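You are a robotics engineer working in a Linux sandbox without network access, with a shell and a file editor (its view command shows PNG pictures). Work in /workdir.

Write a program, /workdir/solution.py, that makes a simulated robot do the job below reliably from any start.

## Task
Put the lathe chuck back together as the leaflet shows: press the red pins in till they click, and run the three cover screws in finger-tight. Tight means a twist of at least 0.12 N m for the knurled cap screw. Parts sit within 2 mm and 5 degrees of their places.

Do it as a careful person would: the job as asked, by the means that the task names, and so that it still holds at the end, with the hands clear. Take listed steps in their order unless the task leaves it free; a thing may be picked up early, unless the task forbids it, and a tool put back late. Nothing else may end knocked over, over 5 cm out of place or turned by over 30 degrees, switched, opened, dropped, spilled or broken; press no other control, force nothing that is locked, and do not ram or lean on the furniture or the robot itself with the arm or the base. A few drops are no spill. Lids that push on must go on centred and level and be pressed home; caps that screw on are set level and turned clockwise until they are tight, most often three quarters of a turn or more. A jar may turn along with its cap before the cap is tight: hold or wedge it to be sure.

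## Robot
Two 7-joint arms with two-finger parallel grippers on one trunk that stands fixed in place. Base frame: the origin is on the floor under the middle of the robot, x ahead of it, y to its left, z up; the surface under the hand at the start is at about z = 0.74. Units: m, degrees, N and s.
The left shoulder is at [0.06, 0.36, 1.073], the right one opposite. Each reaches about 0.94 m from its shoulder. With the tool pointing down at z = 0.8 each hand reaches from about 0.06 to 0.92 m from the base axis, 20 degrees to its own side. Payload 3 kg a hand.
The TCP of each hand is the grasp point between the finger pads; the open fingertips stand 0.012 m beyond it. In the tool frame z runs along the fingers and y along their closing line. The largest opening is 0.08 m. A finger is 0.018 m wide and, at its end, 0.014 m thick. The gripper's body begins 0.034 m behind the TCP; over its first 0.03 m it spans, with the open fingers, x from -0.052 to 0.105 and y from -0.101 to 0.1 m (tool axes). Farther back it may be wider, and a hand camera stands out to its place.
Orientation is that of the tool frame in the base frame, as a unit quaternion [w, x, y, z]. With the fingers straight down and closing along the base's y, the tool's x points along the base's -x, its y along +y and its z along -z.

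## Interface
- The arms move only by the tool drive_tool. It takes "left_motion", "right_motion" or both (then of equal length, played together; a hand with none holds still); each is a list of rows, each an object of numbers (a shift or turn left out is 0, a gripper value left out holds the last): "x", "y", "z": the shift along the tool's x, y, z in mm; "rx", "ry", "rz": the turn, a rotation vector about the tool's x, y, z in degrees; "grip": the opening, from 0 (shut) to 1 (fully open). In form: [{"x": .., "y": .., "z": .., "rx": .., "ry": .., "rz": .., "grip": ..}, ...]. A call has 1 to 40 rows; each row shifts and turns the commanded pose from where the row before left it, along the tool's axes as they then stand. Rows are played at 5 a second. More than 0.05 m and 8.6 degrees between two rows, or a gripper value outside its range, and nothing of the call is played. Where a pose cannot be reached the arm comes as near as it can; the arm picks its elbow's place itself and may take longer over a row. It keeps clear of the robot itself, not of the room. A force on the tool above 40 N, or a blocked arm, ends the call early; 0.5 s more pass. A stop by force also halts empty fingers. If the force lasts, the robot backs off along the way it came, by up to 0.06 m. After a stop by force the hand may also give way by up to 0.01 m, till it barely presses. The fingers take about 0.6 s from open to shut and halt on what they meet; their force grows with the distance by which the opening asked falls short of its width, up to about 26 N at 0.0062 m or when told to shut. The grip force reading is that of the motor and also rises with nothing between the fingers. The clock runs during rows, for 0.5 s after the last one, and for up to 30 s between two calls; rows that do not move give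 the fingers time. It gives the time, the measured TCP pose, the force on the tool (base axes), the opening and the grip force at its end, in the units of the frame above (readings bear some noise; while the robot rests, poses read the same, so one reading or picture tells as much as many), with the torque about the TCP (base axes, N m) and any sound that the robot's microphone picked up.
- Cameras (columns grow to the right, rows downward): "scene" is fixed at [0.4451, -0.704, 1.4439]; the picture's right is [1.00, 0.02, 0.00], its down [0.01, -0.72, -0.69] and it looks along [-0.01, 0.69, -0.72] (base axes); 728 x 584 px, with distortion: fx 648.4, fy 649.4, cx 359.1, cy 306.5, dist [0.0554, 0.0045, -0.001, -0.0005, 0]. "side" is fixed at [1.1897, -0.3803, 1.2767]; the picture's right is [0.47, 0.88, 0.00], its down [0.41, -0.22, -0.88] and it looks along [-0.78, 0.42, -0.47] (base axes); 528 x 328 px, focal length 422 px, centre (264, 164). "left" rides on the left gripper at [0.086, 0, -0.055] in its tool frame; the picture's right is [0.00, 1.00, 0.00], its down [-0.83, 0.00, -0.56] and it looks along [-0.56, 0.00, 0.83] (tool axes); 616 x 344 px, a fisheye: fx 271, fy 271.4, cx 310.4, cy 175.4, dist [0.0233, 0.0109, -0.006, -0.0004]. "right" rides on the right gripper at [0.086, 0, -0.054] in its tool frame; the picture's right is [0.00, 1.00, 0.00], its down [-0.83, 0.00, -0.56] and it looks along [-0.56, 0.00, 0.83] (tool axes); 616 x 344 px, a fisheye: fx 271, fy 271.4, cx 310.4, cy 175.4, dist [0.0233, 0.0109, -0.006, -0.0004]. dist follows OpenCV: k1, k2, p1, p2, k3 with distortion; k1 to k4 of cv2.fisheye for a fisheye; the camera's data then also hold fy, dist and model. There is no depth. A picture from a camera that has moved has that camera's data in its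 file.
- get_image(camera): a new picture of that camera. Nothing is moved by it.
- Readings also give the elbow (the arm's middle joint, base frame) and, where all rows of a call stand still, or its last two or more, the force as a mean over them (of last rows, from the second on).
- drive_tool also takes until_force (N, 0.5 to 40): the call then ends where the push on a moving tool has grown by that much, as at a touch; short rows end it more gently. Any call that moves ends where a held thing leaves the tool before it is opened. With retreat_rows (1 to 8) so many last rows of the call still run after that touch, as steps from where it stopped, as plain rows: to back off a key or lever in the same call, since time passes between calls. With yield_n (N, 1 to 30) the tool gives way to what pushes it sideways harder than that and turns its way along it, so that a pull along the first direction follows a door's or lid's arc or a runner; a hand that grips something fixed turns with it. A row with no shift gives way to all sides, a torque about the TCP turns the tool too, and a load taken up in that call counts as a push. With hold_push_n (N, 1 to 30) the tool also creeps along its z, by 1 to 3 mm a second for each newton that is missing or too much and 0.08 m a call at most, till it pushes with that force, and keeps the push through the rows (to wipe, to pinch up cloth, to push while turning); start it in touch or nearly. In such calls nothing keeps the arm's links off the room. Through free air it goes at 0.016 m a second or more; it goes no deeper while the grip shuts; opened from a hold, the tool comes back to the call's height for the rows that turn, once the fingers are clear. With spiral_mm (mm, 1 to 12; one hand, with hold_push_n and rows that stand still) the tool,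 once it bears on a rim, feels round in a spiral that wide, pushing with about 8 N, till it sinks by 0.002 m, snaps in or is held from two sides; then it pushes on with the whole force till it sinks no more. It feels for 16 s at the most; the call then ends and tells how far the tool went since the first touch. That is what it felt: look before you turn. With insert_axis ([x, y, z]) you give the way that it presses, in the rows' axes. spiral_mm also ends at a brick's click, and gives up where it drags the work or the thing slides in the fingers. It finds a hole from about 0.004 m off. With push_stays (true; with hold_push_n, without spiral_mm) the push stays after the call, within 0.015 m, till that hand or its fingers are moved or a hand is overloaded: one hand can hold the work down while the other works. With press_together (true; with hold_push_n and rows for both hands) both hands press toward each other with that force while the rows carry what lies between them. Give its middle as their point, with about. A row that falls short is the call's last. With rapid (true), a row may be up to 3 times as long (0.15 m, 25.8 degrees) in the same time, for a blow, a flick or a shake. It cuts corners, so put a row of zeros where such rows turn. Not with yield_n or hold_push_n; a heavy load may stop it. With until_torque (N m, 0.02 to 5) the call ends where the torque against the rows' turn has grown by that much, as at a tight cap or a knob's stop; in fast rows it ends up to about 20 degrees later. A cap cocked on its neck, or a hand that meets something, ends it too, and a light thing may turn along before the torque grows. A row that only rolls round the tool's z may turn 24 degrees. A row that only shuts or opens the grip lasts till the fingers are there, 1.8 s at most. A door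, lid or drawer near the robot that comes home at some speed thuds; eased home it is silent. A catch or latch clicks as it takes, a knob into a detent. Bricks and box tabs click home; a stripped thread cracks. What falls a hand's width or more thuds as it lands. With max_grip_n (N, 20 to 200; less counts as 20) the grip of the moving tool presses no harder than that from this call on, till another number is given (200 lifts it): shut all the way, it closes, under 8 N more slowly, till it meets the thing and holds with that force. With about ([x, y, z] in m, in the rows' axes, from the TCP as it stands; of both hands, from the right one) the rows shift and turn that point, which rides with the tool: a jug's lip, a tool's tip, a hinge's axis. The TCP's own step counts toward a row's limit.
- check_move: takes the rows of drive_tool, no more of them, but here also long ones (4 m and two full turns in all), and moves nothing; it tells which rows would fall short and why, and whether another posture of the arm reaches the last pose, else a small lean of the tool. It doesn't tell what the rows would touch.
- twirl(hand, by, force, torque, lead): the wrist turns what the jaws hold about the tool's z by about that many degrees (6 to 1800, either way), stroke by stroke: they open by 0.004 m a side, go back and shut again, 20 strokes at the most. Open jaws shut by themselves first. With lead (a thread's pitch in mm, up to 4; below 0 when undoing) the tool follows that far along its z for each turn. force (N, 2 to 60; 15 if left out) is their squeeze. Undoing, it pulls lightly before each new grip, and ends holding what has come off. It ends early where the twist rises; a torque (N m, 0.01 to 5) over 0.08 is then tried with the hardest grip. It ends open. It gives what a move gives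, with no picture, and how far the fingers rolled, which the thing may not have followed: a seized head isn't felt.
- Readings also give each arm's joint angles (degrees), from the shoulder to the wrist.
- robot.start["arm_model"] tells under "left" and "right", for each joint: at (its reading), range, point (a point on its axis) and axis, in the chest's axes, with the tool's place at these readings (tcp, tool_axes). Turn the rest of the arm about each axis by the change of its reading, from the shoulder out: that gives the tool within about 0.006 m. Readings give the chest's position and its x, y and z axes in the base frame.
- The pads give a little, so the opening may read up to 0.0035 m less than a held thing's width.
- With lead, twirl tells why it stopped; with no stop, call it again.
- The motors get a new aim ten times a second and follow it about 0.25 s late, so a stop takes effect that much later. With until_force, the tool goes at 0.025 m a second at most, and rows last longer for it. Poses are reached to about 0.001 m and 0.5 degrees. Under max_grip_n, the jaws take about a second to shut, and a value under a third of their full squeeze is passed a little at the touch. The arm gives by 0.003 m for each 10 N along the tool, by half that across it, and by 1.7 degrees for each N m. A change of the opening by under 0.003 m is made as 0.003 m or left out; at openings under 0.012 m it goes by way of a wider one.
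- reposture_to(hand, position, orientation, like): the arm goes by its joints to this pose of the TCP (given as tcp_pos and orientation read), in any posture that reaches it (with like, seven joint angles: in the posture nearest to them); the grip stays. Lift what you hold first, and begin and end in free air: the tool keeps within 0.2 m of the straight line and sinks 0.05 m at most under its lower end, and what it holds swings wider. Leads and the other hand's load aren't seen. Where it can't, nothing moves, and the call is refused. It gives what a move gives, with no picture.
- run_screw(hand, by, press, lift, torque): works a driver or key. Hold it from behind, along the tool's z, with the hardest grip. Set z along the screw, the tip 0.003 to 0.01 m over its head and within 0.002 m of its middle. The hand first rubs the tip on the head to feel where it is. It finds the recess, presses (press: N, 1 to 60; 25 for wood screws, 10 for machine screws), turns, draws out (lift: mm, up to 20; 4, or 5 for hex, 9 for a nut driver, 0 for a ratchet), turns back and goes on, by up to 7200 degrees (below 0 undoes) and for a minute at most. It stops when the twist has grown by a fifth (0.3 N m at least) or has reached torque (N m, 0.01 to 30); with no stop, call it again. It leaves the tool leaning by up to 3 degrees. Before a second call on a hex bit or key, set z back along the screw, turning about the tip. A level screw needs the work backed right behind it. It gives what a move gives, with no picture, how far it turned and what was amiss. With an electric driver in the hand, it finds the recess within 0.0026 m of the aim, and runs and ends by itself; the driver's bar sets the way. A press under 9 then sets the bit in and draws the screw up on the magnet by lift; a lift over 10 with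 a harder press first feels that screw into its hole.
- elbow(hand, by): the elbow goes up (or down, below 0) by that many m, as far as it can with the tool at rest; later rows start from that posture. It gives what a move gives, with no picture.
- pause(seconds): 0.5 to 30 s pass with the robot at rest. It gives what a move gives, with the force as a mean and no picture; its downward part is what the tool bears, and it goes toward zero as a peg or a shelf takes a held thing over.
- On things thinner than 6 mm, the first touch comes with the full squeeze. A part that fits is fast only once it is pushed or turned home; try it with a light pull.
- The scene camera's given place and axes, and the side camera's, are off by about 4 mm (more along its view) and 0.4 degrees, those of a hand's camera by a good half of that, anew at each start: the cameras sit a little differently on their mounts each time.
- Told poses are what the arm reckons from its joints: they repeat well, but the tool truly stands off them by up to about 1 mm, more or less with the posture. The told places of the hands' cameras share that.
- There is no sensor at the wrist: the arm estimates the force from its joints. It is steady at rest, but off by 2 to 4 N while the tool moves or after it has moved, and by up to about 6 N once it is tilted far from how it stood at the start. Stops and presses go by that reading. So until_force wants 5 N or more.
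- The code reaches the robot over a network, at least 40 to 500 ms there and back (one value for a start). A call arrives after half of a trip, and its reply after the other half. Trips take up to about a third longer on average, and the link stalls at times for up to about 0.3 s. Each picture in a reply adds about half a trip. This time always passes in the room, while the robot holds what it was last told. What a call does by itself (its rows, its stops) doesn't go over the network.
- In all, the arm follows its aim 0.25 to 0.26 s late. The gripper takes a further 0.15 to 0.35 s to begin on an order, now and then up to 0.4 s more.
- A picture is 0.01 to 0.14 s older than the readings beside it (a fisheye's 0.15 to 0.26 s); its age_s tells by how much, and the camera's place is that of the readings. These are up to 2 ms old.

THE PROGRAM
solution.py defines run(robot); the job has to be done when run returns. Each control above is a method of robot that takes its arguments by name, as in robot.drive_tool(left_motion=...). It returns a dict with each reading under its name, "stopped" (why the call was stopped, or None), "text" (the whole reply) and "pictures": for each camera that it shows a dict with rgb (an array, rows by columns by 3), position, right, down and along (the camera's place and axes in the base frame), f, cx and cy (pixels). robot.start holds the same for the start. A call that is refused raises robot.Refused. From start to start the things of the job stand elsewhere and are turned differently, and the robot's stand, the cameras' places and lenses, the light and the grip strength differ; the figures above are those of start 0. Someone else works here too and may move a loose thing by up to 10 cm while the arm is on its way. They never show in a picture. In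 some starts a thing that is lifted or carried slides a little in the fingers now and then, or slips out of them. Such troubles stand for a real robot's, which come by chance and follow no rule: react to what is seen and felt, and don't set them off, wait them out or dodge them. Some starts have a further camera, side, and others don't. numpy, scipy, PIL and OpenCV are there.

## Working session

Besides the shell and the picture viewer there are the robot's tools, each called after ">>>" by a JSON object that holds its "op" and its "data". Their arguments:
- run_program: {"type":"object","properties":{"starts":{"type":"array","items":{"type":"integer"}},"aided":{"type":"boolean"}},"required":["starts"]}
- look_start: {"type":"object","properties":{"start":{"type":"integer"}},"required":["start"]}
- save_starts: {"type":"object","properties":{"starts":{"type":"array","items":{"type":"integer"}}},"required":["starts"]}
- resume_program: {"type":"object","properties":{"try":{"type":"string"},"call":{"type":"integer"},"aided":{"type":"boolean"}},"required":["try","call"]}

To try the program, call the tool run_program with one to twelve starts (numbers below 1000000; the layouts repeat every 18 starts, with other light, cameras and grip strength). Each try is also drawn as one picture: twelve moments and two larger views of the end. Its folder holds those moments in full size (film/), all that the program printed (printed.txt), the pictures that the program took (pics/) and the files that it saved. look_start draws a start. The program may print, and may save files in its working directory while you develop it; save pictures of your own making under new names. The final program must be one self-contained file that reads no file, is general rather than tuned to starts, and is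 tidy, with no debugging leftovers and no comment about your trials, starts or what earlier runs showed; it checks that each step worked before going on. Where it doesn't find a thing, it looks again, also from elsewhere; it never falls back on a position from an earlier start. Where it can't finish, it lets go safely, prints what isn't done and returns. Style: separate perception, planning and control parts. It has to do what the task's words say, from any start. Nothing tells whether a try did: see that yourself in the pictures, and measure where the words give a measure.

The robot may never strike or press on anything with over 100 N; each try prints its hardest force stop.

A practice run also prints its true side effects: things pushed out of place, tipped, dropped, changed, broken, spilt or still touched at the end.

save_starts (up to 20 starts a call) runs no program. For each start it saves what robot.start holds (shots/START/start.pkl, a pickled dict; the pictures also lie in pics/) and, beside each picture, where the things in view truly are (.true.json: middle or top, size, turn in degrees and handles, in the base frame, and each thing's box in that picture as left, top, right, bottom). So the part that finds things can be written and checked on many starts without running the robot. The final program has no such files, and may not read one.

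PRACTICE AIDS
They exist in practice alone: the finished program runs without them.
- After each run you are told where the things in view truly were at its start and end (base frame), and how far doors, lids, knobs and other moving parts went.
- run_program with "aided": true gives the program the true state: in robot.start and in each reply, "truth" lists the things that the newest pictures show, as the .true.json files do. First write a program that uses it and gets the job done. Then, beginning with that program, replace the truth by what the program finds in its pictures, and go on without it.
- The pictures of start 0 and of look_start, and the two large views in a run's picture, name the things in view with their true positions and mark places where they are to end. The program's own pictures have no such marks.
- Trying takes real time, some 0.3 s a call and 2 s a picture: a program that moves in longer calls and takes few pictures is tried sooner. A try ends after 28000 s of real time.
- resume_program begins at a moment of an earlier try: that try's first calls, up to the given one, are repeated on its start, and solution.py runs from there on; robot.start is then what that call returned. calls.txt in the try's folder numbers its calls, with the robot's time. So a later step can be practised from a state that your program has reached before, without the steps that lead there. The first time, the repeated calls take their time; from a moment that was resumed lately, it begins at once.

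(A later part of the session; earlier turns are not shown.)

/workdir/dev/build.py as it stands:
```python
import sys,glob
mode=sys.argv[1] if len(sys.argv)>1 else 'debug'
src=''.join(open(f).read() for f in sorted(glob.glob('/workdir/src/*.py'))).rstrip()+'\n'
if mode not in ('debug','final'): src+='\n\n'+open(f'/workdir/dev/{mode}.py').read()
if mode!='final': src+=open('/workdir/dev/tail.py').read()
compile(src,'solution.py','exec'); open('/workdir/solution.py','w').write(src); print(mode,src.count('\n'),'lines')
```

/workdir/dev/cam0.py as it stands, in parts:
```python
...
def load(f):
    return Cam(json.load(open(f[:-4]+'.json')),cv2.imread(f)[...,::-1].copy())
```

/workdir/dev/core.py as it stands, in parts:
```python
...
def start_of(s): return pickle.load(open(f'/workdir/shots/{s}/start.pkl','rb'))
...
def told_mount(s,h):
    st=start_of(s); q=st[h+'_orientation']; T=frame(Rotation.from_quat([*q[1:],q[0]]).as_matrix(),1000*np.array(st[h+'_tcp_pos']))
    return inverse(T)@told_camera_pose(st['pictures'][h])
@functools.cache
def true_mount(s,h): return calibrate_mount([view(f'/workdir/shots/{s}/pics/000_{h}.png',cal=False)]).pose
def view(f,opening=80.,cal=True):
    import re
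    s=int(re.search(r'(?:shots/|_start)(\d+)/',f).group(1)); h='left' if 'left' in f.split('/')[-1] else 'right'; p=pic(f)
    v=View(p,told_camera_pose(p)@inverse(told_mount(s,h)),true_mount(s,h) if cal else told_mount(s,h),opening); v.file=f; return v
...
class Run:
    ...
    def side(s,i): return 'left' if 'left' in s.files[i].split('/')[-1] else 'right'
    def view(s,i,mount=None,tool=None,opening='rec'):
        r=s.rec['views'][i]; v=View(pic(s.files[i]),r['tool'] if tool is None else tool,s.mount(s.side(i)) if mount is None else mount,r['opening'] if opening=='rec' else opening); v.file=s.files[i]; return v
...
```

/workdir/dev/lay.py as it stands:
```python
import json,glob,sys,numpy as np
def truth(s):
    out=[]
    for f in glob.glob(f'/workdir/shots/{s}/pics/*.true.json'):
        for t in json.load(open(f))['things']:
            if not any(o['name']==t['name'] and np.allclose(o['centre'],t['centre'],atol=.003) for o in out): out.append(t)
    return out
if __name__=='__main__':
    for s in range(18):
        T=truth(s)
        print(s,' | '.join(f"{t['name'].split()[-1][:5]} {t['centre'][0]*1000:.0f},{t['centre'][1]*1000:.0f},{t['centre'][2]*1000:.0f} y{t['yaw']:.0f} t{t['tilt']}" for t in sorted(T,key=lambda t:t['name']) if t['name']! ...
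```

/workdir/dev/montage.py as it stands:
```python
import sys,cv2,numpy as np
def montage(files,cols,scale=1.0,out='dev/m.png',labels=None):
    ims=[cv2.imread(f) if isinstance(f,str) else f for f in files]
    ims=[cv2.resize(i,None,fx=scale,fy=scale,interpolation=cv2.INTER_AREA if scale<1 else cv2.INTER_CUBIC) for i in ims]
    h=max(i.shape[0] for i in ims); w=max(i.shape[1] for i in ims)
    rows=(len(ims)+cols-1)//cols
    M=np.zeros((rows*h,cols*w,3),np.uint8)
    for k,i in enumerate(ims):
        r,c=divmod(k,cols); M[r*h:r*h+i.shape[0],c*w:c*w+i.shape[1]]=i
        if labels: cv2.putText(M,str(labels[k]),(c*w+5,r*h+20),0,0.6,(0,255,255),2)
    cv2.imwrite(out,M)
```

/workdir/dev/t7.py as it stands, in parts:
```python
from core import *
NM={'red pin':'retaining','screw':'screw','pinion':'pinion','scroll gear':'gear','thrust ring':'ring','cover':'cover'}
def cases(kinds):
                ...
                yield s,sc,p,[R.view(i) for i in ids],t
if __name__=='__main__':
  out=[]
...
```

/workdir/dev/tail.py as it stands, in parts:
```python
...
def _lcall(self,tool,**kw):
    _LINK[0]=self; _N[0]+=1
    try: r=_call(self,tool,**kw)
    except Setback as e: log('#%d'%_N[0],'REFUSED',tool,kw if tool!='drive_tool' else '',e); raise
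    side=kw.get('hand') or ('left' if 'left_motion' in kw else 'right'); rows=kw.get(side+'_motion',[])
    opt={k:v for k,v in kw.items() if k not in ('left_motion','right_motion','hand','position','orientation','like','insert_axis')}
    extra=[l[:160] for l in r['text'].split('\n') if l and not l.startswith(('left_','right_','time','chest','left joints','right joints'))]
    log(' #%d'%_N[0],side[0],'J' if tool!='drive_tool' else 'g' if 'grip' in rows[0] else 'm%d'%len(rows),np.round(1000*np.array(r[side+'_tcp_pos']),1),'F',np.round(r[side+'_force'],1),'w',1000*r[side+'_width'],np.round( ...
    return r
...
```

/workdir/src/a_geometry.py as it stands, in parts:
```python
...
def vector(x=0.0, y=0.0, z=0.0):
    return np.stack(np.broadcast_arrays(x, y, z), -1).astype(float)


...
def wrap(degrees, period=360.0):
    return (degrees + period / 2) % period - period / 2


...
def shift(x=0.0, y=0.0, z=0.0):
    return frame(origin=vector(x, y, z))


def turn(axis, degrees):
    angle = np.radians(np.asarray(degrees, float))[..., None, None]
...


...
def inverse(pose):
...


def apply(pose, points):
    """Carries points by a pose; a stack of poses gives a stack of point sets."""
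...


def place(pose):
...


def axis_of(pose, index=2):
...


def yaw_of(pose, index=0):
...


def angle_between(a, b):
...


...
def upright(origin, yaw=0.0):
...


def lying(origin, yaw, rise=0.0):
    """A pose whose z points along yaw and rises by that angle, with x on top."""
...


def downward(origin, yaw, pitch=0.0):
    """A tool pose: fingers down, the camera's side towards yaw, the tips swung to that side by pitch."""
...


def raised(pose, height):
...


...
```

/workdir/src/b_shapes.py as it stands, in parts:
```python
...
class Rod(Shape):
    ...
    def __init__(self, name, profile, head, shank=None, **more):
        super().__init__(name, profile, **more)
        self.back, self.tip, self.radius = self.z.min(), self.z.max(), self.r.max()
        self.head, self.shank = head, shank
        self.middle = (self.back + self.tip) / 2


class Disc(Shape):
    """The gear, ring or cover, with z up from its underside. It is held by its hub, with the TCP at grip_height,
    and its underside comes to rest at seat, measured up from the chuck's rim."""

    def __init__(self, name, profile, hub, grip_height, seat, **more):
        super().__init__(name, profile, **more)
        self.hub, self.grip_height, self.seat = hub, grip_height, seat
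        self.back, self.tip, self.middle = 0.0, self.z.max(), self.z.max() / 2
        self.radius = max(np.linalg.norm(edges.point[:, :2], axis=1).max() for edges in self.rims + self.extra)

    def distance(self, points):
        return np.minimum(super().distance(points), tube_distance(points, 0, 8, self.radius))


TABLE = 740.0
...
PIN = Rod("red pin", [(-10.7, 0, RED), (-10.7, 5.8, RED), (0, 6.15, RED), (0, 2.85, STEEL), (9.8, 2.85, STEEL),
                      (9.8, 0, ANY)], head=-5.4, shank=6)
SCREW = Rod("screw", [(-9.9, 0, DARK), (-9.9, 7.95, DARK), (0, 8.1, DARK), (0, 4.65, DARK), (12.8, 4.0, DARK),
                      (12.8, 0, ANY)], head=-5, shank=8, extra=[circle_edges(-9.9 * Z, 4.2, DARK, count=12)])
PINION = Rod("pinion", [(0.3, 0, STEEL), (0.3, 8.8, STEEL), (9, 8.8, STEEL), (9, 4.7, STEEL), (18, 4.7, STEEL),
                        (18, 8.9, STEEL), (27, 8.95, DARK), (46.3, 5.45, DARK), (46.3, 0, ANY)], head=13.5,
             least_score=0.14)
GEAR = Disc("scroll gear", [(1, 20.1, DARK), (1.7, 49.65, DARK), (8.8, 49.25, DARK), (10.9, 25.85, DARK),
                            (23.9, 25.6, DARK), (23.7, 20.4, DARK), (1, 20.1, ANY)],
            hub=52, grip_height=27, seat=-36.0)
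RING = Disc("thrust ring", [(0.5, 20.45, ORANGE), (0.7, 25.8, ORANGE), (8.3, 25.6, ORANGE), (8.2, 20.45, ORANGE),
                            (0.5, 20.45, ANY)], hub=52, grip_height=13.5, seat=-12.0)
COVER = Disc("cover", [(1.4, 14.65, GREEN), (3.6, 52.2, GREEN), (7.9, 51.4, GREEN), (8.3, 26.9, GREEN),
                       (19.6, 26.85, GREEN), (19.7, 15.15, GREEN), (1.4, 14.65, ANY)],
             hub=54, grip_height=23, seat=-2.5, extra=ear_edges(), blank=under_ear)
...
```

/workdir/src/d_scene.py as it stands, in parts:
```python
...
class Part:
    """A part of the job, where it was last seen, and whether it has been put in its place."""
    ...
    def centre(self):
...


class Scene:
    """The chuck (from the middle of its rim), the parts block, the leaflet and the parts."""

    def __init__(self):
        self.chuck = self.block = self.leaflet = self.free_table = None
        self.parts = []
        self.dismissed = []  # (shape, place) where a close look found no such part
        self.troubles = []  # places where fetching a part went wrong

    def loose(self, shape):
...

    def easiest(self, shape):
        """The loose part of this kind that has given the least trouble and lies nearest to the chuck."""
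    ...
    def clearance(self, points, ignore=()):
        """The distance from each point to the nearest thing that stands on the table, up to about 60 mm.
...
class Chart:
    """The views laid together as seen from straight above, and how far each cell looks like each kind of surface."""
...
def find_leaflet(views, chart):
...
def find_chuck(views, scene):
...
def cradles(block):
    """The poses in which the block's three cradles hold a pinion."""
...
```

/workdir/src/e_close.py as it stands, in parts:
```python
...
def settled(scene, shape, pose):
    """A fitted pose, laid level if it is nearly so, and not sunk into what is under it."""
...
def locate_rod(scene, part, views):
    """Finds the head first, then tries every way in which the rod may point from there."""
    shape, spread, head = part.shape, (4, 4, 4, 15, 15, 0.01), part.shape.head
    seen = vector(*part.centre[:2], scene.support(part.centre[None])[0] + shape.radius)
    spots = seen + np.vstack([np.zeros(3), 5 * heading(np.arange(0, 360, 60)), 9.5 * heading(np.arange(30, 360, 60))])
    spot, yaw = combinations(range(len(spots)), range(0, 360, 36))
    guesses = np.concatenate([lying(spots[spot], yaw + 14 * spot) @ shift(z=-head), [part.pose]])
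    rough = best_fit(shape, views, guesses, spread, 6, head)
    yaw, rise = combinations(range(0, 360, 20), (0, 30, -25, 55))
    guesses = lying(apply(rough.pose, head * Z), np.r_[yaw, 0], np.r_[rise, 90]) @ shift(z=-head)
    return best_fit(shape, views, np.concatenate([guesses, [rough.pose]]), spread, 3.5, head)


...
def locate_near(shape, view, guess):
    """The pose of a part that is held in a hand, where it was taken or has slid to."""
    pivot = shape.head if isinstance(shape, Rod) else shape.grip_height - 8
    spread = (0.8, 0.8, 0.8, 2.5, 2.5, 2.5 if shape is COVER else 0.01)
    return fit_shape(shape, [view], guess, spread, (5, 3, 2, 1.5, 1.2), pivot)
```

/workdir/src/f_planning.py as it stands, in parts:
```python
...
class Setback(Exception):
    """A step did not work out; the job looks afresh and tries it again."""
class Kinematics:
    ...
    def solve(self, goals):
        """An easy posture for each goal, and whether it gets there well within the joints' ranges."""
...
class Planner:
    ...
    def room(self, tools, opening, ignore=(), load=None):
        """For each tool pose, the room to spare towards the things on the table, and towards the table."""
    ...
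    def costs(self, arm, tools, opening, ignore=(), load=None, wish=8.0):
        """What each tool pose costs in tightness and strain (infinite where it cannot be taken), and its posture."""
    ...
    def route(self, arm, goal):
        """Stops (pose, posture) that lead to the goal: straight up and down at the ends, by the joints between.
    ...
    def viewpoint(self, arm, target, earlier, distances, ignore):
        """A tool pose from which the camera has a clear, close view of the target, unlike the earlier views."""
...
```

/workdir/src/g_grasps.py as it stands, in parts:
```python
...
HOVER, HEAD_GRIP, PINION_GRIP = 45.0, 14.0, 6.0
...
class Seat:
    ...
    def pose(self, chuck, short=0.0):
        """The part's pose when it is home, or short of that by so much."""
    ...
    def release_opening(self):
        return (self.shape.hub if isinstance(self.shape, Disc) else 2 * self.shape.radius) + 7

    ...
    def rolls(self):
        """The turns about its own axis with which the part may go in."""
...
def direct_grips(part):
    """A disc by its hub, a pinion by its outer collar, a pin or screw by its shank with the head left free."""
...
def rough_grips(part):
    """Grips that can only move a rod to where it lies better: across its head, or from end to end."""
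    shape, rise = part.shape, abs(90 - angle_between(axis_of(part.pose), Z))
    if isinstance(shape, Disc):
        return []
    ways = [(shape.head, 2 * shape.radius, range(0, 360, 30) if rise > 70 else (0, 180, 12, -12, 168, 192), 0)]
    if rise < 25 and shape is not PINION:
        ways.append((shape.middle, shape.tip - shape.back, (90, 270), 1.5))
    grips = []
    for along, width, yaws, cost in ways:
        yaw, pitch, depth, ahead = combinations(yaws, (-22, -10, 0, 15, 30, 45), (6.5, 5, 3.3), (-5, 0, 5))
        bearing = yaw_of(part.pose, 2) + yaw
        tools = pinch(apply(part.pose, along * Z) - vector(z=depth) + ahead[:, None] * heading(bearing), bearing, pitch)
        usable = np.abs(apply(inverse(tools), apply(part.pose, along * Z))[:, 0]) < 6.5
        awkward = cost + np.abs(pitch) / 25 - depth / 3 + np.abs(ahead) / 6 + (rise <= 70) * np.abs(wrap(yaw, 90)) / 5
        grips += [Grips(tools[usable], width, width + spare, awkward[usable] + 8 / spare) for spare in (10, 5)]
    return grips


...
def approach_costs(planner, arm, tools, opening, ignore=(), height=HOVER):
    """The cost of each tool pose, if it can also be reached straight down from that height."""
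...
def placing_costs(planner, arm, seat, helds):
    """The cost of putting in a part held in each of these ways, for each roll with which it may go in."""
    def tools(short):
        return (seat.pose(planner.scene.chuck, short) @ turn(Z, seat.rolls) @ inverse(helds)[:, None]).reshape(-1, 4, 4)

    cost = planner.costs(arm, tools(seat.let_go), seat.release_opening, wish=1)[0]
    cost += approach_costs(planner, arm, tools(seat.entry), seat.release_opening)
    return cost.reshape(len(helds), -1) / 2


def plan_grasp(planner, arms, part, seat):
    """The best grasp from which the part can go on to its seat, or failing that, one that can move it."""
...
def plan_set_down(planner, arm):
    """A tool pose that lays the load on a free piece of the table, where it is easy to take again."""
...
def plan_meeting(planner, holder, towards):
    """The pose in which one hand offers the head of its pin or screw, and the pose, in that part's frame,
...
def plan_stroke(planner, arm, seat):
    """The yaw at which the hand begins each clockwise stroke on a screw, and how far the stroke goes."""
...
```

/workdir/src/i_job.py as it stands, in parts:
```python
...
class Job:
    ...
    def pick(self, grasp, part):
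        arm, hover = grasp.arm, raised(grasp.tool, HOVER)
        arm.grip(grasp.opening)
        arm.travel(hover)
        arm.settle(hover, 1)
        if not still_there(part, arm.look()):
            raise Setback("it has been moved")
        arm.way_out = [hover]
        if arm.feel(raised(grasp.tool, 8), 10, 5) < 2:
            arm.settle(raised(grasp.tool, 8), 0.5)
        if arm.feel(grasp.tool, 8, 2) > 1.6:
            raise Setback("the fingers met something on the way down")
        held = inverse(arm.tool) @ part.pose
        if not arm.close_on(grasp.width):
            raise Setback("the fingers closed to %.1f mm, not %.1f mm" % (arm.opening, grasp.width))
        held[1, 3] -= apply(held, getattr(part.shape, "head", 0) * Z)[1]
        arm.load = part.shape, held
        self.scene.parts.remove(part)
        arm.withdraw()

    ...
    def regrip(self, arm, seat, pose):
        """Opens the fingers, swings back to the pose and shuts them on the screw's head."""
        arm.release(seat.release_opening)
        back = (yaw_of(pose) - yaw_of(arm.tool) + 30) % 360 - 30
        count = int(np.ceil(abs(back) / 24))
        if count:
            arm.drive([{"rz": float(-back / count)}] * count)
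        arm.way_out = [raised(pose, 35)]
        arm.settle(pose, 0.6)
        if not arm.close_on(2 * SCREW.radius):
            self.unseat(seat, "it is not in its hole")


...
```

```bash
cd /workdir && head -70 runs/016_start0/log.txt | cut -c1-220; grep -n REFUSED runs/016_start0/log.txt | cut -c1-300; cat dev/t2.py
```

```text
   1.1  #1 l m2 [ 595.8  183.  1094.4] F [0.  0.2 0.2] w 80.0 j7 18  
   2.2  #2 r m2 [ 452.7 -252.8 1071.4] F [0.2 0.2 0. ] w 80.0 j7 13  
   3.7  #3 r J [ 399.7 -469.9 1050.6] F [ 0.8 -0.3 -0.1] w 80.0 [ -7 -34 -10 154  -6  59 -12]  
   5.2  #4 l J [ 482.   199.9 1065.8] F [-0.2  0.4  0.4] w 80.0 [ 12  -5   6 123   6  81  16]  
   8.1  #6 l J [ 722.3  329.9 1064. ] F [-2.7  1.5  0.3] w 80.0 [  3  38  -1  62   2 101   2]  
   8.1 FIT0 pads pics [5, 7] at [ 84.08  -1.75 -55.95] axis [-0.56  0.    0.83] score 0.8  
  12.1  #8 l J [ 399.8  469.7 1049.5] F [-0.3  0.7  0.8] w 80.0 [ -7 -34 -10 154  -7  59 -12]  
  14.7  #9 r J [ 481.6 -201.5 1064.6] F [ 0.1  0.2 -1.7] w 80.0 [  8  -5  10 122   7  81  16]  
  18.4  #11 r J [ 721.4 -330.1 1065.1] F [-0.1 -0.4 -0.6] w 80.0 [  1  38   3  62  -1 100   3]  
  18.4 FIT1 pads pics [10, 12] at [ 85.1    2.13 -54.5 ] axis [-0.56  0.    0.83] score 0.77  
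  18.4 FIT2 leaflet pics [5, 7, 10, 12] at [847.    54.42 740.55] axis [0. 0. 1.] score 0.38  
  18.4 FIT3 chuck pics [5, 7, 10, 12] at [521.61 100.59 809.14] axis [-0. -0.  1.] score 0.54  
  18.4 FIT4 chuck pics [5, 7, 10, 12] at [521.61 100.59 809.14] axis [-0. -0.  1.] score 0.54  
  18.4 FIT5 block pics [5, 7, 10, 12] at [ 428.32 -188.94  738.77] axis [-0.  0.  1.] score 0.6  
  18.4 FIT6 scroll gear pics [5, 7, 10, 12] at [610.88 278.67 740.1 ] axis [-0.01 -0.03  1.  ] score 0.48  
  18.4 FIT7 thrust ring pics [5, 7, 10, 12] at [363.82 268.57 738.67] axis [ 0.06 -0.03  1.  ] score 0.58  
  18.4 FIT8 cover pics [5, 7, 10, 12] at [570.84 495.31 740.1 ] axis [-0.02 -0.02  1.  ] score 0.39  
  28.2  #13 r J [519.6  96.3 887.5] F [ 0.2  0.5 -0.2] w 80.0 [ 29  31  18 104 -13  46 -37]  
  32.4  #15 r J [525.   98.8 887. ] F [ 0.5  0.4 -0.6] w 80.0 [  27   32   20  103  -14   47 -126]  
  32.4 FIT9 chuck pics [14, 16] at [520.56 100.31 810.72] axis [-0. -0.  1.] score 0.49  
  36.5  #17 r J [ 399.4 -470.2 1050.4] F [-0.3 -0.3  0.9] w 80.0 [ -8 -34 -10 154  -6  59 -13]  
  39.6  #18 l J [518.6 103.6 890.6] F [0.4 2.  0.8] w 80.0 [ 17  13  12 132  -4  35 -58]  
  43.8  #20 l J [523.4 102.  890.5] F [-0.4  2.   0.8] w 80.0 [  14   14   15  131   -6   36 -146]  
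  43.8 FIT10 chuck pics [19, 21] at [520.12 100.4  810.3 ] axis [-0. -0.  1.] score 0.49  
  45.5  #22 l J [626.8 289.8 856.1] F [-0.2  1.6 -0.5] w 80.0 [   4   23    3  123   -1   35 -142]  
  49.0  #24 l J [599.4 294.2 857.1] F [ 1.2  2.5 -0.4] w 80.0 [  8  19  -1 129   0  32 -53]  
  49.0 FIT11 scroll gear pics [23, 25] at [609.39 278.55 740.8 ] axis [0.   0.01 1.  ] score 0.45  
  49.0 SETBACK no hand can get at the scroll gear
  52.8  #26 l J [ 400.1  470.4 1050.1] F [ 0.4  0.3 -0.4] w 80.0 [ -8 -33 -10 154  -6  60 -13]  
  54.8  #27 l J [ 483.5  197.8 1065.5] F [-1.4  1.8  0.1] w 80.0 [  8  -4  10 122   7  82  16]  
  57.8  #29 l J [ 723.7  328.  1065.5] F [-1.2  2.6 -0.7] w 80.0 [  0  38   3  61  -1 101   3]  
  61.7  #31 l J [ 400.1  469.9 1050.5] F [1.4 2.1 0.5] w 80.0 [ -8 -33 -10 154  -6  60 -13]  
  63.7  #32 r J [ 482.8 -197.1 1064.7] F [ 0.  -0.2 -0.5] w 80.0 [  8  -4  10 122   7  81  16]  
  66.7  #34 r J [ 722.7 -327.4 1064.7] F [ 0.6 -0.5  0.4] w 80.0 [  0  38   3  62  -1 100   3]  
  66.7 FIT12 leaflet pics [28, 30, 33, 35] at [848.74  54.57 740.39] axis [0. 0. 1.] score 0.38  
  66.7 FIT13 block pics [28, 30, 33, 35] at [ 427.98 -188.98  738.86] axis [-0. -0.  1.] score 0.6  
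  66.7 FIT14 scroll gear pics [28, 30, 33, 35] at [610.07 278.17 740.32] axis [ 0.   -0.02  1.  ] score 0.47  
  66.7 FIT15 thrust ring pics [28, 30, 33, 35] at [363.27 268.51 738.36] axis [ 0.06 -0.03  1.  ] score 0.58  
  66.7 FIT16 cover pics [28, 30, 33, 35] at [570.06 494.27 740.33] axis [-0.02 -0.01  1.  ] score 0.39  
  75.2  #36 r J [ 399.7 -469.7 1050. ] F [ 0.4 -0.3 -0.5] w 80.0 [ -8 -34 -10 154  -7  60 -12]  
  77.9  #37 l J [594.4 266.  856.8] F [-0.3  3.1 -0.1] w 80.0 [  7  19   3 129  -2  32  41]  
  81.5  #39 l J [599.1 293.8 857.2] F [-1.6  0.1  0.3] w 80.0 [  4  19   3 129  -2  32 -52]  
  81.5 FIT17 scroll gear pics [38, 40] at [609.33 278.58 741.36] axis [-0.  0.  1.] score 0.45  
  81.5 SETBACK no hand can get at the scroll gear
  85.5  #41 l J [ 399.6  470.4 1050. ] F [ 1.6  2.1 -1.7] w 80.0 [ -8 -34 -10 154  -6  59 -13]  
  87.6  #42 l J [ 483.8  198.1 1065.2] F [-0.8  3.3  0.4] w 80.0 [ 10  -4   8 122   7  82  16]  
  90.6  #44 l J [ 724.3  328.2 1065.3] F [-0.4  1.9  0.4] w 80.0 [  2  39   1  60   0 101   3]  
  94.4  #46 l J [ 399.7  470.1 1050.6] F [1.3 1.4 1.1] w 80.0 [ -8 -34 -10 154  -7  60 -12]  
  96.5  #47 r J [ 482.6 -197.1 1064.9] F [ 0.3 -0.3  0. ] w 80.0 [  8  -5  10 122   7  81  16]  
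  99.5  #49 r J [ 722.8 -328.1 1064.5] F [-0.5  0.5  0.6] w 80.0 [  1  38   3  61  -1 101   3]  
  99.5 FIT18 leaflet pics [43, 45, 48, 50] at [848.09  54.94 740.54] axis [0. 0. 1.] score 0.39  
  99.5 FIT19 block pics [43, 45, 48, 50] at [ 428.29 -188.56  738.86] axis [-0. -0.  1.] score 0.61  
  99.5 FIT20 scroll gear pics [43, 45, 48, 50] at [610.31 278.76 740.36] axis [ 0.01 -0.04  1.  ] score 0.48  
  99.5 FIT21 thrust ring pics [43, 45, 48, 50] at [362.99 268.78 739.4 ] axis [ 0.07 -0.03  1.  ] score 0.57  
  99.5 FIT22 cover pics [43, 45, 48, 50] at [570.43 495.66 739.27] axis [-0.02 -0.01  1.  ] score 0.39  
 106.4  #51 r J [ 647.2  -26.3 1055.5] F [-0.8 -1.   0.8] w 80.0 [ 21  54  10  38   6 116  30]  
 110.2  #53 r J [ 480.8 -398.2 1056.5] F [0.9 0.6 0.2] w 80.0 [ -2  -3  -2 122  -2  89  -4]  
 112.5  #55 r J [ 399.9 -469.9 1050.7] F [-0.1  0.9  0.3] w 80.0 [ -8 -34 -10 154  -6  60 -13]  
 116.8  #56 l J [ 649.3   28.3 1056.1] F [-2.5  2.7  2.4] w 80.0 [ 21  56  12  33   5 118  31]  
 120.5  #58 l J [ 481.7  398.6 1057.5] F [1.2 1.3 0.4] w 80.0 [ -1  -3  -4 122  -2  89  -4]  
 120.5 FIT23 leaflet pics [43, 45, 48, 50, 52, 54, 57, 59] at [848.41  54.75 740.67] axis [0. 0. 1.] score 0.43  
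 120.5 FIT24 block pics [43, 45, 48, 50, 52, 54, 57, 59] at [ 427.72 -188.91  738.75] axis [-0. -0.  1.] score 0.6  
 120.5 FIT25 scroll gear pics [43, 45, 48, 50, 52, 54, 57, 59] at [610.7  278.57 740.08] axis [-0.01 -0.02  1.  ] score 0.48  
 120.5 FIT26 thrust ring pics [43, 45, 48, 50, 52, 54, 57, 59] at [364.92 267.19 738.68] axis [-0.02 -0.    1.  ] score 0.55  
 120.5 FIT27 cover pics [43, 45, 48, 50, 52, 54, 57, 59] at [570.74 495.56 738.95] axis [-0.02 -0.01  1.  ] score 0.38  
 130.7  #60 l J [594.5 267.  856.1] F [-0.9  2.1  2.1] w 80.0 [  9  19   1 129  -1  32  40]  
 134.2  #62 l J [599.3 294.8 856.4] F [ 0.1  0.7 -1.9] w 80.0 [  5  19   2 129  -1  32 -53]  
 134.2 FIT28 scroll gear pics [61, 63] at [609.69 278.76 740.57] axis [-0.01  0.    1.  ] score 0.44  
 134.2 SETBACK no hand can get at the scroll gear
 138.3  #64 l J [ 400.   470.1 1050.6] F [ 0.3  3.  -1.4] w 80.0 [ -8 -34 -10 154  -6  60 -13]  
118: 242.0 #108 REFUSED reposture_to {'hand': 'left', 'position': [0.7484043861918824, 0.1700425140084526, 1.0603828669132602], 'orientation': [-0.20906461293484896, 0.25268400030018495, 0.9430295273800398, 0.056018694201818084], 'like': [18.079923722713463, 60.497449012170165, -2.7579746993427294, 
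142: 293.9 #130 REFUSED reposture_to {'hand': 'left', 'position': [0.7484043861918824, 0.1700425140084526, 1.0603828669132602], 'orientation': [-0.20906461293484896, 0.25268400030018495, 0.9430295273800398, 0.056018694201818084], 'like': [18.079923722713463, 60.497449012170165, -2.7579746993427294, 
from core import *
R='runs/003_start0/pics/'
V=[view(R+f'{n:03d}_left.png') for n in (3,6,8,11,13,16,18,21)]
g=upright(vector(520,100.5,809.5))
rim_report(CHUCK,[(v,fit_shape(CHUCK,[v],g,(3,3,3,.01,.01,3)).pose) for v in V],4)
out=[]
for sh,ns,g in ((GEAR,(25,27),upright(vector(609,278,740))),(RING,(31,34),upright(vector(364,267,740))),(COVER,(38,40),upright(vector(569,494,740),46))):
    W=[view(R+f'{n:03d}_left.png') for n in ns]; f=fit_shape(sh,W,g,(3,3,.1,.01,.01,5)); print(sh.name,place(f.pose),yaw_of(f.pose),f.score); rim_report(sh,[(w,f.pose) for w in W])
out+=[overlay(w,[(sh,f.pose)],size=480) for w in W]
W=[view(R+f'{n:03d}_right.png') for n in (47,52,57)]
f=fit_shape(BLOCK,W,upright(vector(427,-188,740),13),(3,3,.1,.01,.01,3)); print(place(f.pose),yaw_of(f.pose),f.score)
out+=[overlay(w,[(BLOCK,f.pose)],size=480) for w in W[::2]]
P=[]
for c in ((370,-135),(384,-198),(399,-262)):
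    g=lying(vector(*c,761),13)@shift(z=-23); f2=fit_shape(PINION,W[:2],g,(2,3,3,5,2,.01),pivot=23); print('pinion',apply(f2.pose,23*Z),yaw_of(f2.pose,2),f2.score,apply(inverse(f.pose),apply(f2.pose,23*Z))); P+=[(w,f2.pose) for w in W[:2]]
rim_report(PINION,P,2); out+=[overlay(w,[(PINION,p)],size=480) for w,p in P[2:4]]
for sh,ns,c in ((PIN,(61,66),(571,-294,746)),(SCREW,(71,76),(487,-352,748))):
    W=[view(R+f'{n:03d}_right.png') for n in ns]; t=time.time()
    f=best_fit(sh,W,lying(vector(*c),np.arange(0,360,30))@shift(z=-sh.middle),(5,5,5,20,20,.01),pivot=sh.middle); print(sh.name,apply(f.pose,sh.middle*Z),yaw_of(f.pose,2),axis_of(f.pose),f.score,time.time()-t)
    rim_report(sh,[(w,f.pose) for w in W],2); out+=[overlay(w,[(sh,f.pose)],size=480) for w in W][:3-(sh is SCREW)]
montage(out,4,1,'dev/m1.png')
```

```bash
cd /workdir && cat > dev/mock.py <<'E'
from core import *
import os
class FakeRobot:
    class Refused(Exception): pass
    def __init__(s,st): s.start=st
def chucks():
    f='/workdir/dev/chucks.pkl'
    if not os.path.exists(f):
        C={}
        for s in range(18):
            V=[view(f'/workdir/shots/{s}/pics/000_{h}.png') for h in ('left','right')]; sc=Scene()
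            sc.leaflet=find_leaflet(V,Chart(V,sc,TABLE)); p=find_chuck(V,sc); C[s]=None if p is None else np.round(place(p)); print(s,C[s],None if p is None else yaw_of(p))
        pickle.dump(C,open(f,'wb'))
    return pickle.load(open(f,'rb'))
def put(arm,pose,opening=80.):
    r=arm.link.reply; x,y,z,w=Rotation.from_matrix(pose[:3,:3]).as_quat(); r[arm.side+'_tcp_pos']=place(pose)/1000; r[arm.side+'_orientation']=[w,x,y,z]
    r[arm.side+'_joint angles']=arm.kinematics.solve(pose[None])[0][0]; r[arm.side+'_width']=opening/1000
def job(s,seed=0):
    rng=np.random.default_rng(seed+s); J=Job(FakeRobot(dict(start_of(s)))); sc=J.scene; c=chucks()[s%18]
    sc.chuck=upright(vector(20+50*round((c[0]-20)/50),50*round(c[1]/50),810)); T=truth(s)
    for t in T:
        c=1000*np.array(t['centre']); n=t['name']
        if n=='leaflet': sc.leaflet=upright(vector(*c[:2],740),t['yaw']+90)
        if n=='parts block': sc.block=upright(vector(*c[:2],740),t['yaw']+90)
    if sc.leaflet is None: sc.leaflet=upright(vector(900,150,740))
    sc.parts=[Part(PINION,p) for p in cradles(sc.block)]
    for t in T:
        c=1000*np.array(t['centre']); n=t['name']
        for k,sh in (('gear',GEAR),('ring',RING),('cover',COVER)):
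            if k in n: sc.parts.append(Part(sh,upright(vector(*c[:2],740),t['yaw'])))
        for k,sh in (('retaining',PIN),('screw',SCREW)):
            if k in n:
                best=None
                for yaw in rng.permutation([0,90,180,270]):
                    p=lying(c,t['yaw']+yaw,t['tilt']-90)@shift(z=-sh.middle); pts=apply(p,np.vstack([r.point for r in sh.rims])); room=sc.clearance(pts).min()
                    if best is None or min(room,0)>best[0]: best=(min(room,0),p)
                sc.parts.append(Part(sh,settled(sc,sh,best[1])))
    g=Chart.GRID[::4,::4].reshape(-1,3)+TABLE*Z; g=g[(g[:,0]>290)&(g[:,0]<900)&(abs(g[:,1])<520)]; sc.free_table=g[sc.clearance(g+7*Z)>45]
    for a in J.arms: a.chuck=sc.chuck; put(a,downward(vector(400,470*a.sign,1050),180)); a.parked=True
    return J
if __name__=='__main__': print(chucks())
E
cd dev && python mock.py
```

```text
0 [521. 100. 810.] 0.03430690213160025
1 [571. 100. 810.] 0.06569799289295417
2 [519.  50. 810.] -0.128390818699293
3 [471.  49. 812.] -0.28571001877183977
4 [569.   1. 810.] 0.2860588643190978
5 [470. -50. 809.] -0.0646615269752688
6 [620.  50. 811.] -0.00387707587064238
7 [471.  -0. 810.] 0.6225595650061334
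8 [470. 100. 810.] 120.1272870773402
9 [519. 100. 810.] 119.9233594150148
10 [519.   1. 811.] -0.14767480557975363
11 [470.  49. 811.] 0.12922207297788293
12 [618. 101. 810.] 0.23625949781518446
13 [571.  51. 811.] 0.20853179055067744
14 [570. 150. 812.] -0.11024634880163027
15 [570. -49. 810.] 120.12397126021216
16 [520. -49. 811.] 120.20313635553822
17 [472.  -0. 808.] -0.0953835804561326
{0: array([521., 100., 810.]), 1: array([571., 100., 810.]), 2: array([519.,  50., 810.]), 3: array([471.,  49., 812.]), 4: array([569.,   1., 810.]), 5: array([470., -50., 809.]), 6: array([620.,  50., 811.]), 7: array([471.,  -0., 810.]), 8: array([470., 100., 810.]), 9: array([519., 100., 810.]), 10: array([519.,   1., 811.]), 11: array([470.,  49., 811.]), 12: array([618., 101., 810.]), 13: array([571.,  51., 811.]), 14: array([570., 150., 812.]), 15: array([570., -49., 810.]), 16: array([520., -49., 811.]), 17: array([472.,  -0., 808.])}
```

```bash
cd /workdir/dev && cat > p1.py <<'E'
from mock import *
J=job(0); P=J.planner; a=J.left; part=J.scene.loose(GEAR)[0]; seat=J.seats[0]
g=direct_grips(part)[0]
print(P.room(g.tools[:8],g.opening,[part]))
print(approach_costs(P,a,g.tools[:8],g.opening,[part]))
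helds=inverse(g.tools[:8])@part.pose
print(placing_costs(P,a,seat,helds).min(1))
t=seat.pose(J.scene.chuck,0)@inverse(helds)
print(place(t),P.room(t,seat.release_opening))
E
python p1.py
```

```text
(array([24.26, 32.8 ,  4.73, 12.46, 11.34, 18.29,  2.35,  9.04]), array([14.2, 14.2, 14.2, 14.2, 14.2, 14.2, 14.2, 14.2]))
[0.93 1.65 2.21 1.24 0.93 1.48 2.62 1.33]
[inf inf inf inf inf inf inf inf]
[[520.   100.   801.  ]
 [520.76 100.   802.92]
 [517.46 100.   803.89]
 [519.24 100.   802.92]
 [520.   100.   801.  ]
 [520.73 100.2  802.92]
 [517.55  99.34 803.89]
 [519.27  99.8  802.92]] (array([-1.68, -1.77, -2.66, -1.77, -1.68, -1.77, -2.66, -1.77]), array([48.2, 48.2, 48.2, 48.2, 48.2, 48.2, 48.2, 48.2]))
```

```bash
cd /workdir/dev && cat e4.py | head -60; cat e5.py; cat e6.py
```

```text
def run(robot):
    st={'last':robot.start}; L=Arm(robot,'left',st); Rr=Arm(robot,'right',st)
    snap=lambda a:robot.get_image(camera=a.side)
    mv(Rr,[0.40,-0.30,1.0],DOWN)
    G=np.array([0.609,0.278,0.767]); C=np.array([0.5201,0.1006,0.809])
    mv(L,G+[0,0,0.04],DOWN); rep(L,'above')
    for k in range(3): L.drive([{}]); rep(L,'zero')
    for k in range(5): L.drive([{'x':0.2},{}]); print('step',L.p)
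    for k in range(5): L.drive([{'x':-0.2},{}]); print('step',L.p)
    for k in range(3): mv(L,G+[0,0,0.04],DOWN); print('fix',L.p)
    mv(L,G,DOWN,step=0.01,until_force=8); rep(L,'down')
    L.drive([{'grip':0}]); rep(L,'shut'); snap(L)
    mv(L,G+[0,0,0.06],DOWN,step=0.015); rep(L,'lift'); snap(L)
    mv(L,[C[0],C[1],0.845],DOWN,step=0.02,fix=1); rep(L,'over'); snap(L)
    mv(L,[C[0],C[1],0.79],DOWN,step=0.004,until_force=8); rep(L,'in'); snap(L)
    L.drive([{}]*5,hold_push_n=10,spiral_mm=3); rep(L,'spiral'); snap(L)
    L.drive([{'grip':0.75}]); rep(L,'open')
    mv(L,[C[0],C[1],0.86],DOWN,step=0.02); snap(L)
    G=np.array([0.364,0.267,0.7535])
    mv(L,G+[0,0,0.1],DOWN,grip=1.0); mv(L,G+[0,0,0.02],DOWN,fix=1); mv(L,G,DOWN,step=0.01,until_force=8); rep(L,'down')
    L.drive([{'grip':0}]); rep(L,'shut'); snap(L)
    mv(L,G+[0,0,0.08],DOWN,step=0.015); rep(L,'lift')
    mv(L,[C[0],C[1],0.828],DOWN,step=0.02,fix=1); rep(L,'over'); snap(L)
    mv(L,[C[0],C[1],0.80],DOWN,step=0.003,until_force=8); rep(L,'in')
    L.drive([{}]*5,hold_push_n=10,spiral_mm=3); rep(L,'spiral'); snap(L)
    L.drive([{'grip':0.75}]); rep(L,'open')
    mv(L,[C[0],C[1],0.86],DOWN,step=0.02); snap(L)
    mv(L,[0.45,0.4,1.0],DOWN)
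    a=np.radians(13); u=np.array([np.cos(a),np.sin(a),0]); R=rz(13)@DOWN
    G=np.array([0.370,-0.135,0.764])-u*0.021
    mv(Rr,G+[0,0,0.03],R,grip=0.45,fix=1); mv(Rr,G,R,step=0.01,until_force=8); rep(Rr,'down')
    Rr.drive([{'grip':0}]); rep(Rr,'shut'); snap(Rr)
    mv(Rr,G+[0,0,0.08],R,step=0.015); rep(Rr,'lift'); snap(Rr)
    a=np.radians(60); u=np.array([np.cos(a),np.sin(a),0]); R=rz(60)@DOWN
    B=C-u*0.069+[0,0,-0.017+0.003]
    mv(Rr,B-u*0.05+[0,0,0.05],R); mv(Rr,B-u*0.05,R,fix=1); rep(Rr,'before'); snap(Rr)
    for d in (0.04,0.03,0.025,0.02,0.015,0.0105):
        mv(Rr,B-u*d,R,step=0.003,until_force=8); rep(Rr,'in %.3f'%d)
    snap(Rr); Rr.drive([{'grip':0.4}]); snap(Rr)
    mv(Rr,B-u*0.03,R,step=0.01); Rr.drive([{'grip':0}]); snap(Rr)
    mv(Rr,B-u*0.005,R,step=0.003,until_force=12); rep(Rr,'push'); print(np.round((Rr.p-B)@u,4)); snap(Rr)
    mv(Rr,B-u*0.04,R,step=0.01); snap(Rr); mv(Rr,B-u*0.0+[0,0,0.1],R,step=0.02) if False else None
    mv(Rr,B-u*0.04+[0,0,0.1],R); p,R=Rr.look(C,0.17,60,25); mv(Rr,p,R,grip=1.0); snap(Rr)
C=np.array([0.5201,0.1006,0.809])
def disc(L,G,zover,zseat):
    L.go(G+[0,0,0.1],DOWN,grip=1.0); L.go(G+[0,0,0.02],DOWN,fix=1); L.go(G,DOWN,step=0.01); L.grip(0)
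    L.go(G+[0,0,0.085],DOWN,step=0.02); L.go([C[0],C[1],zover],DOWN,step=0.02,fix=2)
    L.go([C[0],C[1],zseat-0.004],DOWN,step=0.004,until_force=8); L.rep('seat'); L.grip(0.06); L.go([C[0],C[1],0.86],DOWN,step=0.02)
def pinion(A,P,bore,flip):
    u=hd(13); R=rz(13+(180 if flip else 0))@DOWN
    G=np.array(P)+[0,0,0.008]-u*(0.023-0.006)
    A.jump(G+[0,0,0.12],R)
    A.go(G+[0,0,0.02],R,grip=0.4,fix=2); A.go(G,R,step=0.01,until_force=8); A.grip(0); A.rep('shut')
    A.go(G+[0,0,0.1],R,step=0.015); A.rep('lift'); A.snap()
    u=-hd(bore); R=rz(0 if flip else (bore+360)%360-180)@DOWN
    B=C-u*0.069+[0,0,-0.015+0.008]
    if flip: A.jump(B-u*0.045+[0,0,0.12],R)
    A.go(B-u*0.045+[0,0,0.08],R); A.go(B-u*0.045,R,fix=2); A.rep('before'); A.snap()
    A.go(B-u*0.0105,R,step=0.002,until_force=10); A.rep('in %.4f'%((A.p-B)@u)); A.snap()
    A.grip(0.03); A.go(B-u*0.032-Z*0.003,R,step=0.01); A.grip(0); A.snap()
    A.go(B-u*0.005-Z*0.003,R,step=0.002,until_force=12); A.rep('push %.4f'%((A.p-B)@u))
    A.go(B-u*0.03,R,step=0.01); A.snap(); A.go(B-u*0.03+Z*0.1,R)
def run(robot):
    st={'last':robot.start}; L=Arm(robot,'left',st); Rr=Arm(robot,'right',st)
    Rr.go([0.40,-0.30,1.0],DOWN)
    disc(L,np.array([0.609,0.278,0.767]),0.845,0.800)
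    disc(L,np.array([0.364,0.267,0.7535]),0.828,0.811)
    L.go([0.45,0.45,1.05],DOWN)
    pinion(Rr,[0.370,-0.135,0.761],-120,False)
    pinion(Rr,[0.384,-0.198,0.761],120,False)
    pinion(Rr,[0.399,-0.262,0.761],0,True)
    p,R=Rr.look(C,0.15,30,20); Rr.go(p,R,grip=1.0); Rr.snap()
    Rr.go([0.45,-0.2,1.0],DOWN)
def handover(H,Rv,P,ang,head,rad,shank):
    # P: middle of the part, ang: shank direction
    u=hd(ang); R=rz(ang+180)@DOWN
    neck=np.array(P)+u*(head-(head+shank)/2)
    G=neck+u*0.0108; G[2]=0.7532
    H.jump(G+Z*0.12,R); H.go(G+Z*0.02,R,grip=0.35,fix=2); H.snap(); H.go(G,R,step=0.005,until_force=8); H.rep('down'); H.grip(0); H.rep('shut'); H.snap()
    H.go(G+Z*0.12,R,step=0.02); H.snap()
    off=np.array([-0.0108,0,0.7532-P[2]])
    N=np.array([0.45,-0.10,0.92])
    RH=rx(45)@rz(90)@DOWN
    H.jump(N-RH@off,RH); H.go(N-RH@off,RH,fix=2); H.rep('holder'); H.snap()
    zr=RH[:,0]; yr=-RH[:,2]; xr=np.cross(yr,zr)
    if xr[0]>0: xr,yr=-xr,-yr
    RR=np.stack([xr,yr,zr],1)
    T=N-zr*0.0135
    Rv.grip(2*rad+0.008)
    Rv.jump(T-zr*0.08,RR); Rv.go(T-zr*0.03,RR,fix=2); Rv.snap(); H.snap()
    Rv.go(T,RR,step=0.005,until_force=8); Rv.rep('recv'); print('err',RR.T@(Rv.p-T)*1000); Rv.snap(); H.snap(); H.r.get_image(camera='side')
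    Rv.grip(0); Rv.rep('recv shut'); H.rep('holder'); H.grip(0.03); Rv.rep('after'); Rv.go(T-zr*0.04,RR,step=0.01); Rv.snap(); H.snap()
    H.jump([0.45,-0.35,1.0],DOWN)
def run(robot):
    st={'last':robot.start}; L=Arm(robot,'left',st); Rr=Arm(robot,'right',st)
    Rr.go([0.40,-0.30,1.0],DOWN)
    disc(L,np.array([0.609,0.278,0.767]),0.845,0.800)
    disc(L,np.array([0.364,0.267,0.7535]),0.828,0.811)
    L.go([0.45,0.45,1.05],DOWN)
    pinion(Rr,[0.370,-0.135,0.761],-120,False)
    pinion(Rr,[0.384,-0.198,0.761],120,False)
    pinion(Rr,[0.399,-0.262,0.761],0,True)
    Rr.go([0.45,-0.2,1.0],DOWN)
    print('=====')
    handover(Rr,L,[0.5712,-0.2925,0.7463],-95,0.011,0.00625,0.010)
    Hh=C+hd(120)*0.06
    L.jump(Hh+Z*0.08,DOWN); L.go(Hh+Z*0.027,DOWN,fix=3); L.snap()
    L.go(Hh+Z*0.010,DOWN,step=0.002,until_force=6); L.rep('pin'); L.snap()
    L.drive([{}]*5,hold_push_n=10,spiral_mm=3); L.rep('spiral'); L.snap()
    L.grip(0.025); L.go(Hh+Z*0.04,DOWN,step=0.01); L.grip(0); L.snap()
    for f in (8,15,25,35):
        L.go(Hh+Z*0.012,DOWN,step=0.002,until_force=f); L.rep('press %d'%f)
    L.go(Hh+Z*0.06,DOWN,step=0.01); L.snap()
    G=np.array([0.569,0.494,0.7635]); R=rz(0)@DOWN
    L.go(G+Z*0.13,DOWN,grip=1.0); L.go(G+Z*0.02,R,fix=1); L.go(G,R,step=0.01); L.grip(0); L.rep('cover'); L.snap()
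    L.go(G+Z*0.11,R,step=0.02); R=rz(14.3)@DOWN; L.go([C[0],C[1],0.86],R,step=0.02,fix=2); L.snap()
    L.go([C[0],C[1],0.825],R,step=0.003,until_force=8); L.rep('cover down'); L.snap(); L.grip(0.07); L.go([C[0],C[1],0.90],R); L.snap()
    L.go([0.45,0.45,1.05],DOWN)
```

```bash
cd /workdir && python - <<'E'
import re
p='src/b_shapes.py'; s=open(p).read()
s=s.replace("""        self.head, self.shank = head, shank
""","""        self.head, self.shank, self.width = head, shank, 2 * self.radius
""")
s=s.replace("""    \"\"\"The gear, ring or cover, with z up from its underside. It is held by its hub, with the TCP at grip_height,
    and its underside comes to rest at seat, measured up from the chuck's rim.\"\"\"

    def __init__(self, name, profile, hub, grip_height, seat, **more):
        super().__init__(name, profile, **more)
        self.hub, self.grip_height, self.seat = hub, grip_height, seat
""","""    \"\"\"The gear, ring or cover, with z up from its underside. It is held by its hub, which is `width` across, with the
    TCP at grip_height, and its underside comes to rest at seat, measured up from the chuck's rim.\"\"\"

    def __init__(self, name, profile, width, grip_height, seat, **more):
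        super().__init__(name, profile, **more)
        self.width, self.grip_height, self.seat, self.head = width, grip_height, seat, grip_height - 8
""")
s=s.replace("hub=5","width=5")
open(p,'w').write(s)
p='src/g_grasps.py'; s=open(p).read()
s=s.replace("return (self.shape.hub if isinstance(self.shape, Disc) else 2 * self.shape.radius) + 7","return self.shape.width + 7")
s=s.replace("shape.hub","shape.width").replace("(shape.head, 2 * shape.radius,","(shape.head, shape.width,")
s=s.replace("cost = planner.costs(arm, tools(seat.let_go), seat.release_opening, wish=1)[0]","cost = planner.costs(arm, tools(seat.let_go), seat.shape.width, wish=0.5)[0]")
open(p,'w').write(s)
p='src/e_close.py'; s=open(p).read()
s=s.replace("""    pivot = shape.head if isinstance(shape, Rod) else shape.grip_height - 8
""","").replace("(5, 3, 2, 1.5, 1.2), pivot)","(5, 3, 2, 1.5, 1.2), shape.head)")
open(p,'w').write(s)
p='src/i_job.py'; s=open(p).read()
s=s.replace('getattr(part.shape, "head", 0)','part.shape.head').replace("2 * shape.radius","shape.width").replace("2 * SCREW.radius","SCREW.width")
open(p,'w').write(s)
E
cd dev && cat > p2.py <<'E'
from mock import *
def travel(a,goal):
    st=J.planner.route(a,goal); put(a,goal,a.opening); N.append(sum(j is not None for _,j in st))
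for s in map(int,sys.argv[1:]):
    J=job(s,int(os.environ.get('SEED',0))); P=J.planner; sc=J.scene; out=[]; t00=time.time()
    for seat in J.seats:
        t0=time.time(); N=[]; msg=''; part=sc.easiest(seat.shape)
        try:
            for a in J.arms: a.load=None; put(a,downward(vector(400,470*a.sign,1050),180))
            arm=J.left if part.centre[1]>(150 if seat.shape in (PIN,SCREW) else 0) else J.right
            for k in range(4):
                V=[]
                for _ in range(2):
                    put(arm,arm.tool,80); t=P.viewpoint(arm,part.centre,V,(190,240) if isinstance(part.shape,Disc) else (140,180,230),[part]); travel(arm,t); V.append(namedtuple('V','pose')(t@arm.mount))
                g=plan_grasp(P,[arm,arm.other],part,seat)
                if g.arm is not arm: msg+='!'; travel(arm,downward(vector(400,470*arm.sign,1050),180)); arm=g.arm
                put(arm,arm.tool,g.opening); travel(arm,raised(g.tool,HOVER)); put(arm,raised(g.tool,HOVER),g.width); arm.load=part.shape,inverse(g.tool)@part.pose; sc.parts.remove(part)
                msg+=arm.side[0]+('' if abs(angle_between(axis_of(g.tool),-Z))<1 else '%d'%angle_between(axis_of(g.tool),-Z))
                if g.direct: break
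                t=plan_set_down(P,arm); travel(arm,raised(t,HOVER)); part=Part(part.shape,t@arm.load[1]); msg+='v%d'%(90-angle_between(axis_of(part.pose),Z)); part.pose=lying(vector(*apply(part.pose,part.shape.head*Z)[:2],TABLE+part.shape.radius),yaw_of(part.pose,2))@shift(z=-part.shape.head) if isinstance(part.shape,Rod) else part.pose; arm.load=None; sc.parts.append(part)
            else: raise Setback('never direct')
            if seat.shape in (PIN,SCREW):
                offer,take=plan_meeting(P,arm,place(seat.pose(sc.chuck))); travel(arm,offer); tk=arm.other; put(tk,tk.tool,24); T=offer@arm.load[1]@take; travel(tk,T@shift(z=-70)); put(tk,T,15)
                tk.load=seat.shape,shift(z=HEAD_GRIP); arm.load=None; put(arm,offer@shift(z=-50),22); travel(arm,downward(vector(400,470*arm.sign,1050),180)); arm=tk
            if seat.shape is SCREW:
                yaw,stroke=plan_stroke(P,arm,seat); roll=yaw_of(seat.pose(arm.chuck))-yaw; msg+='s%d'%stroke
            else:
                c=placing_costs(P,arm,seat,arm.load[1][None])[0]
                if not np.isfinite(c).any(): raise Setback('no placing')
                roll=seat.rolls[c.argmin()]
            T=seat.pose(arm.chuck,seat.entry)@turn(Z,roll)@inverse(arm.load[1]); travel(arm,T)
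            if seat.shape is SCREW and abs(wrap(yaw_of(T)-yaw))>1: msg+='YAW%d'%wrap(yaw_of(T)-yaw)
            put(arm,raised(T,25),seat.release_opening); arm.load=None; sc.parts.append(Part(seat.shape,seat.pose(sc.chuck),True)); travel(arm,downward(vector(400,470*arm.sign,1050),180))
        except Setback as e:
            msg+=' [%s %s at %s]'%(seat.angle,e,np.round(part.centre))
            if part in sc.parts: sc.parts.remove(part)
        out.append(msg+('*' if N and max(N)>1 else ''))
    print(s,' '.join(out),'t%.0f'%(time.time()-t00),flush=True)
E
python p2.py 0 1 2
```

```text
0 l l15 r r r r22v0r r r l lv0ls240 !ls240 rs240 t31
1 l l r r r rv0r r r l  [60 no hand can get at the screw at [703.  92. 748.]] rs240 rs240 t29
2 l l r r r rv0r r r15v0r l rs240 rs240 rs240 t32
```

```bash
cd /workdir && python dev/build.py debug && cd dev && (OMP_NUM_THREADS=1 nohup python p2.py 3 4 5 6 7 8 9 10 11 12 13 14 15 16 17 > p2.out 2>&1 &)
```

```text
debug 1755 lines
```

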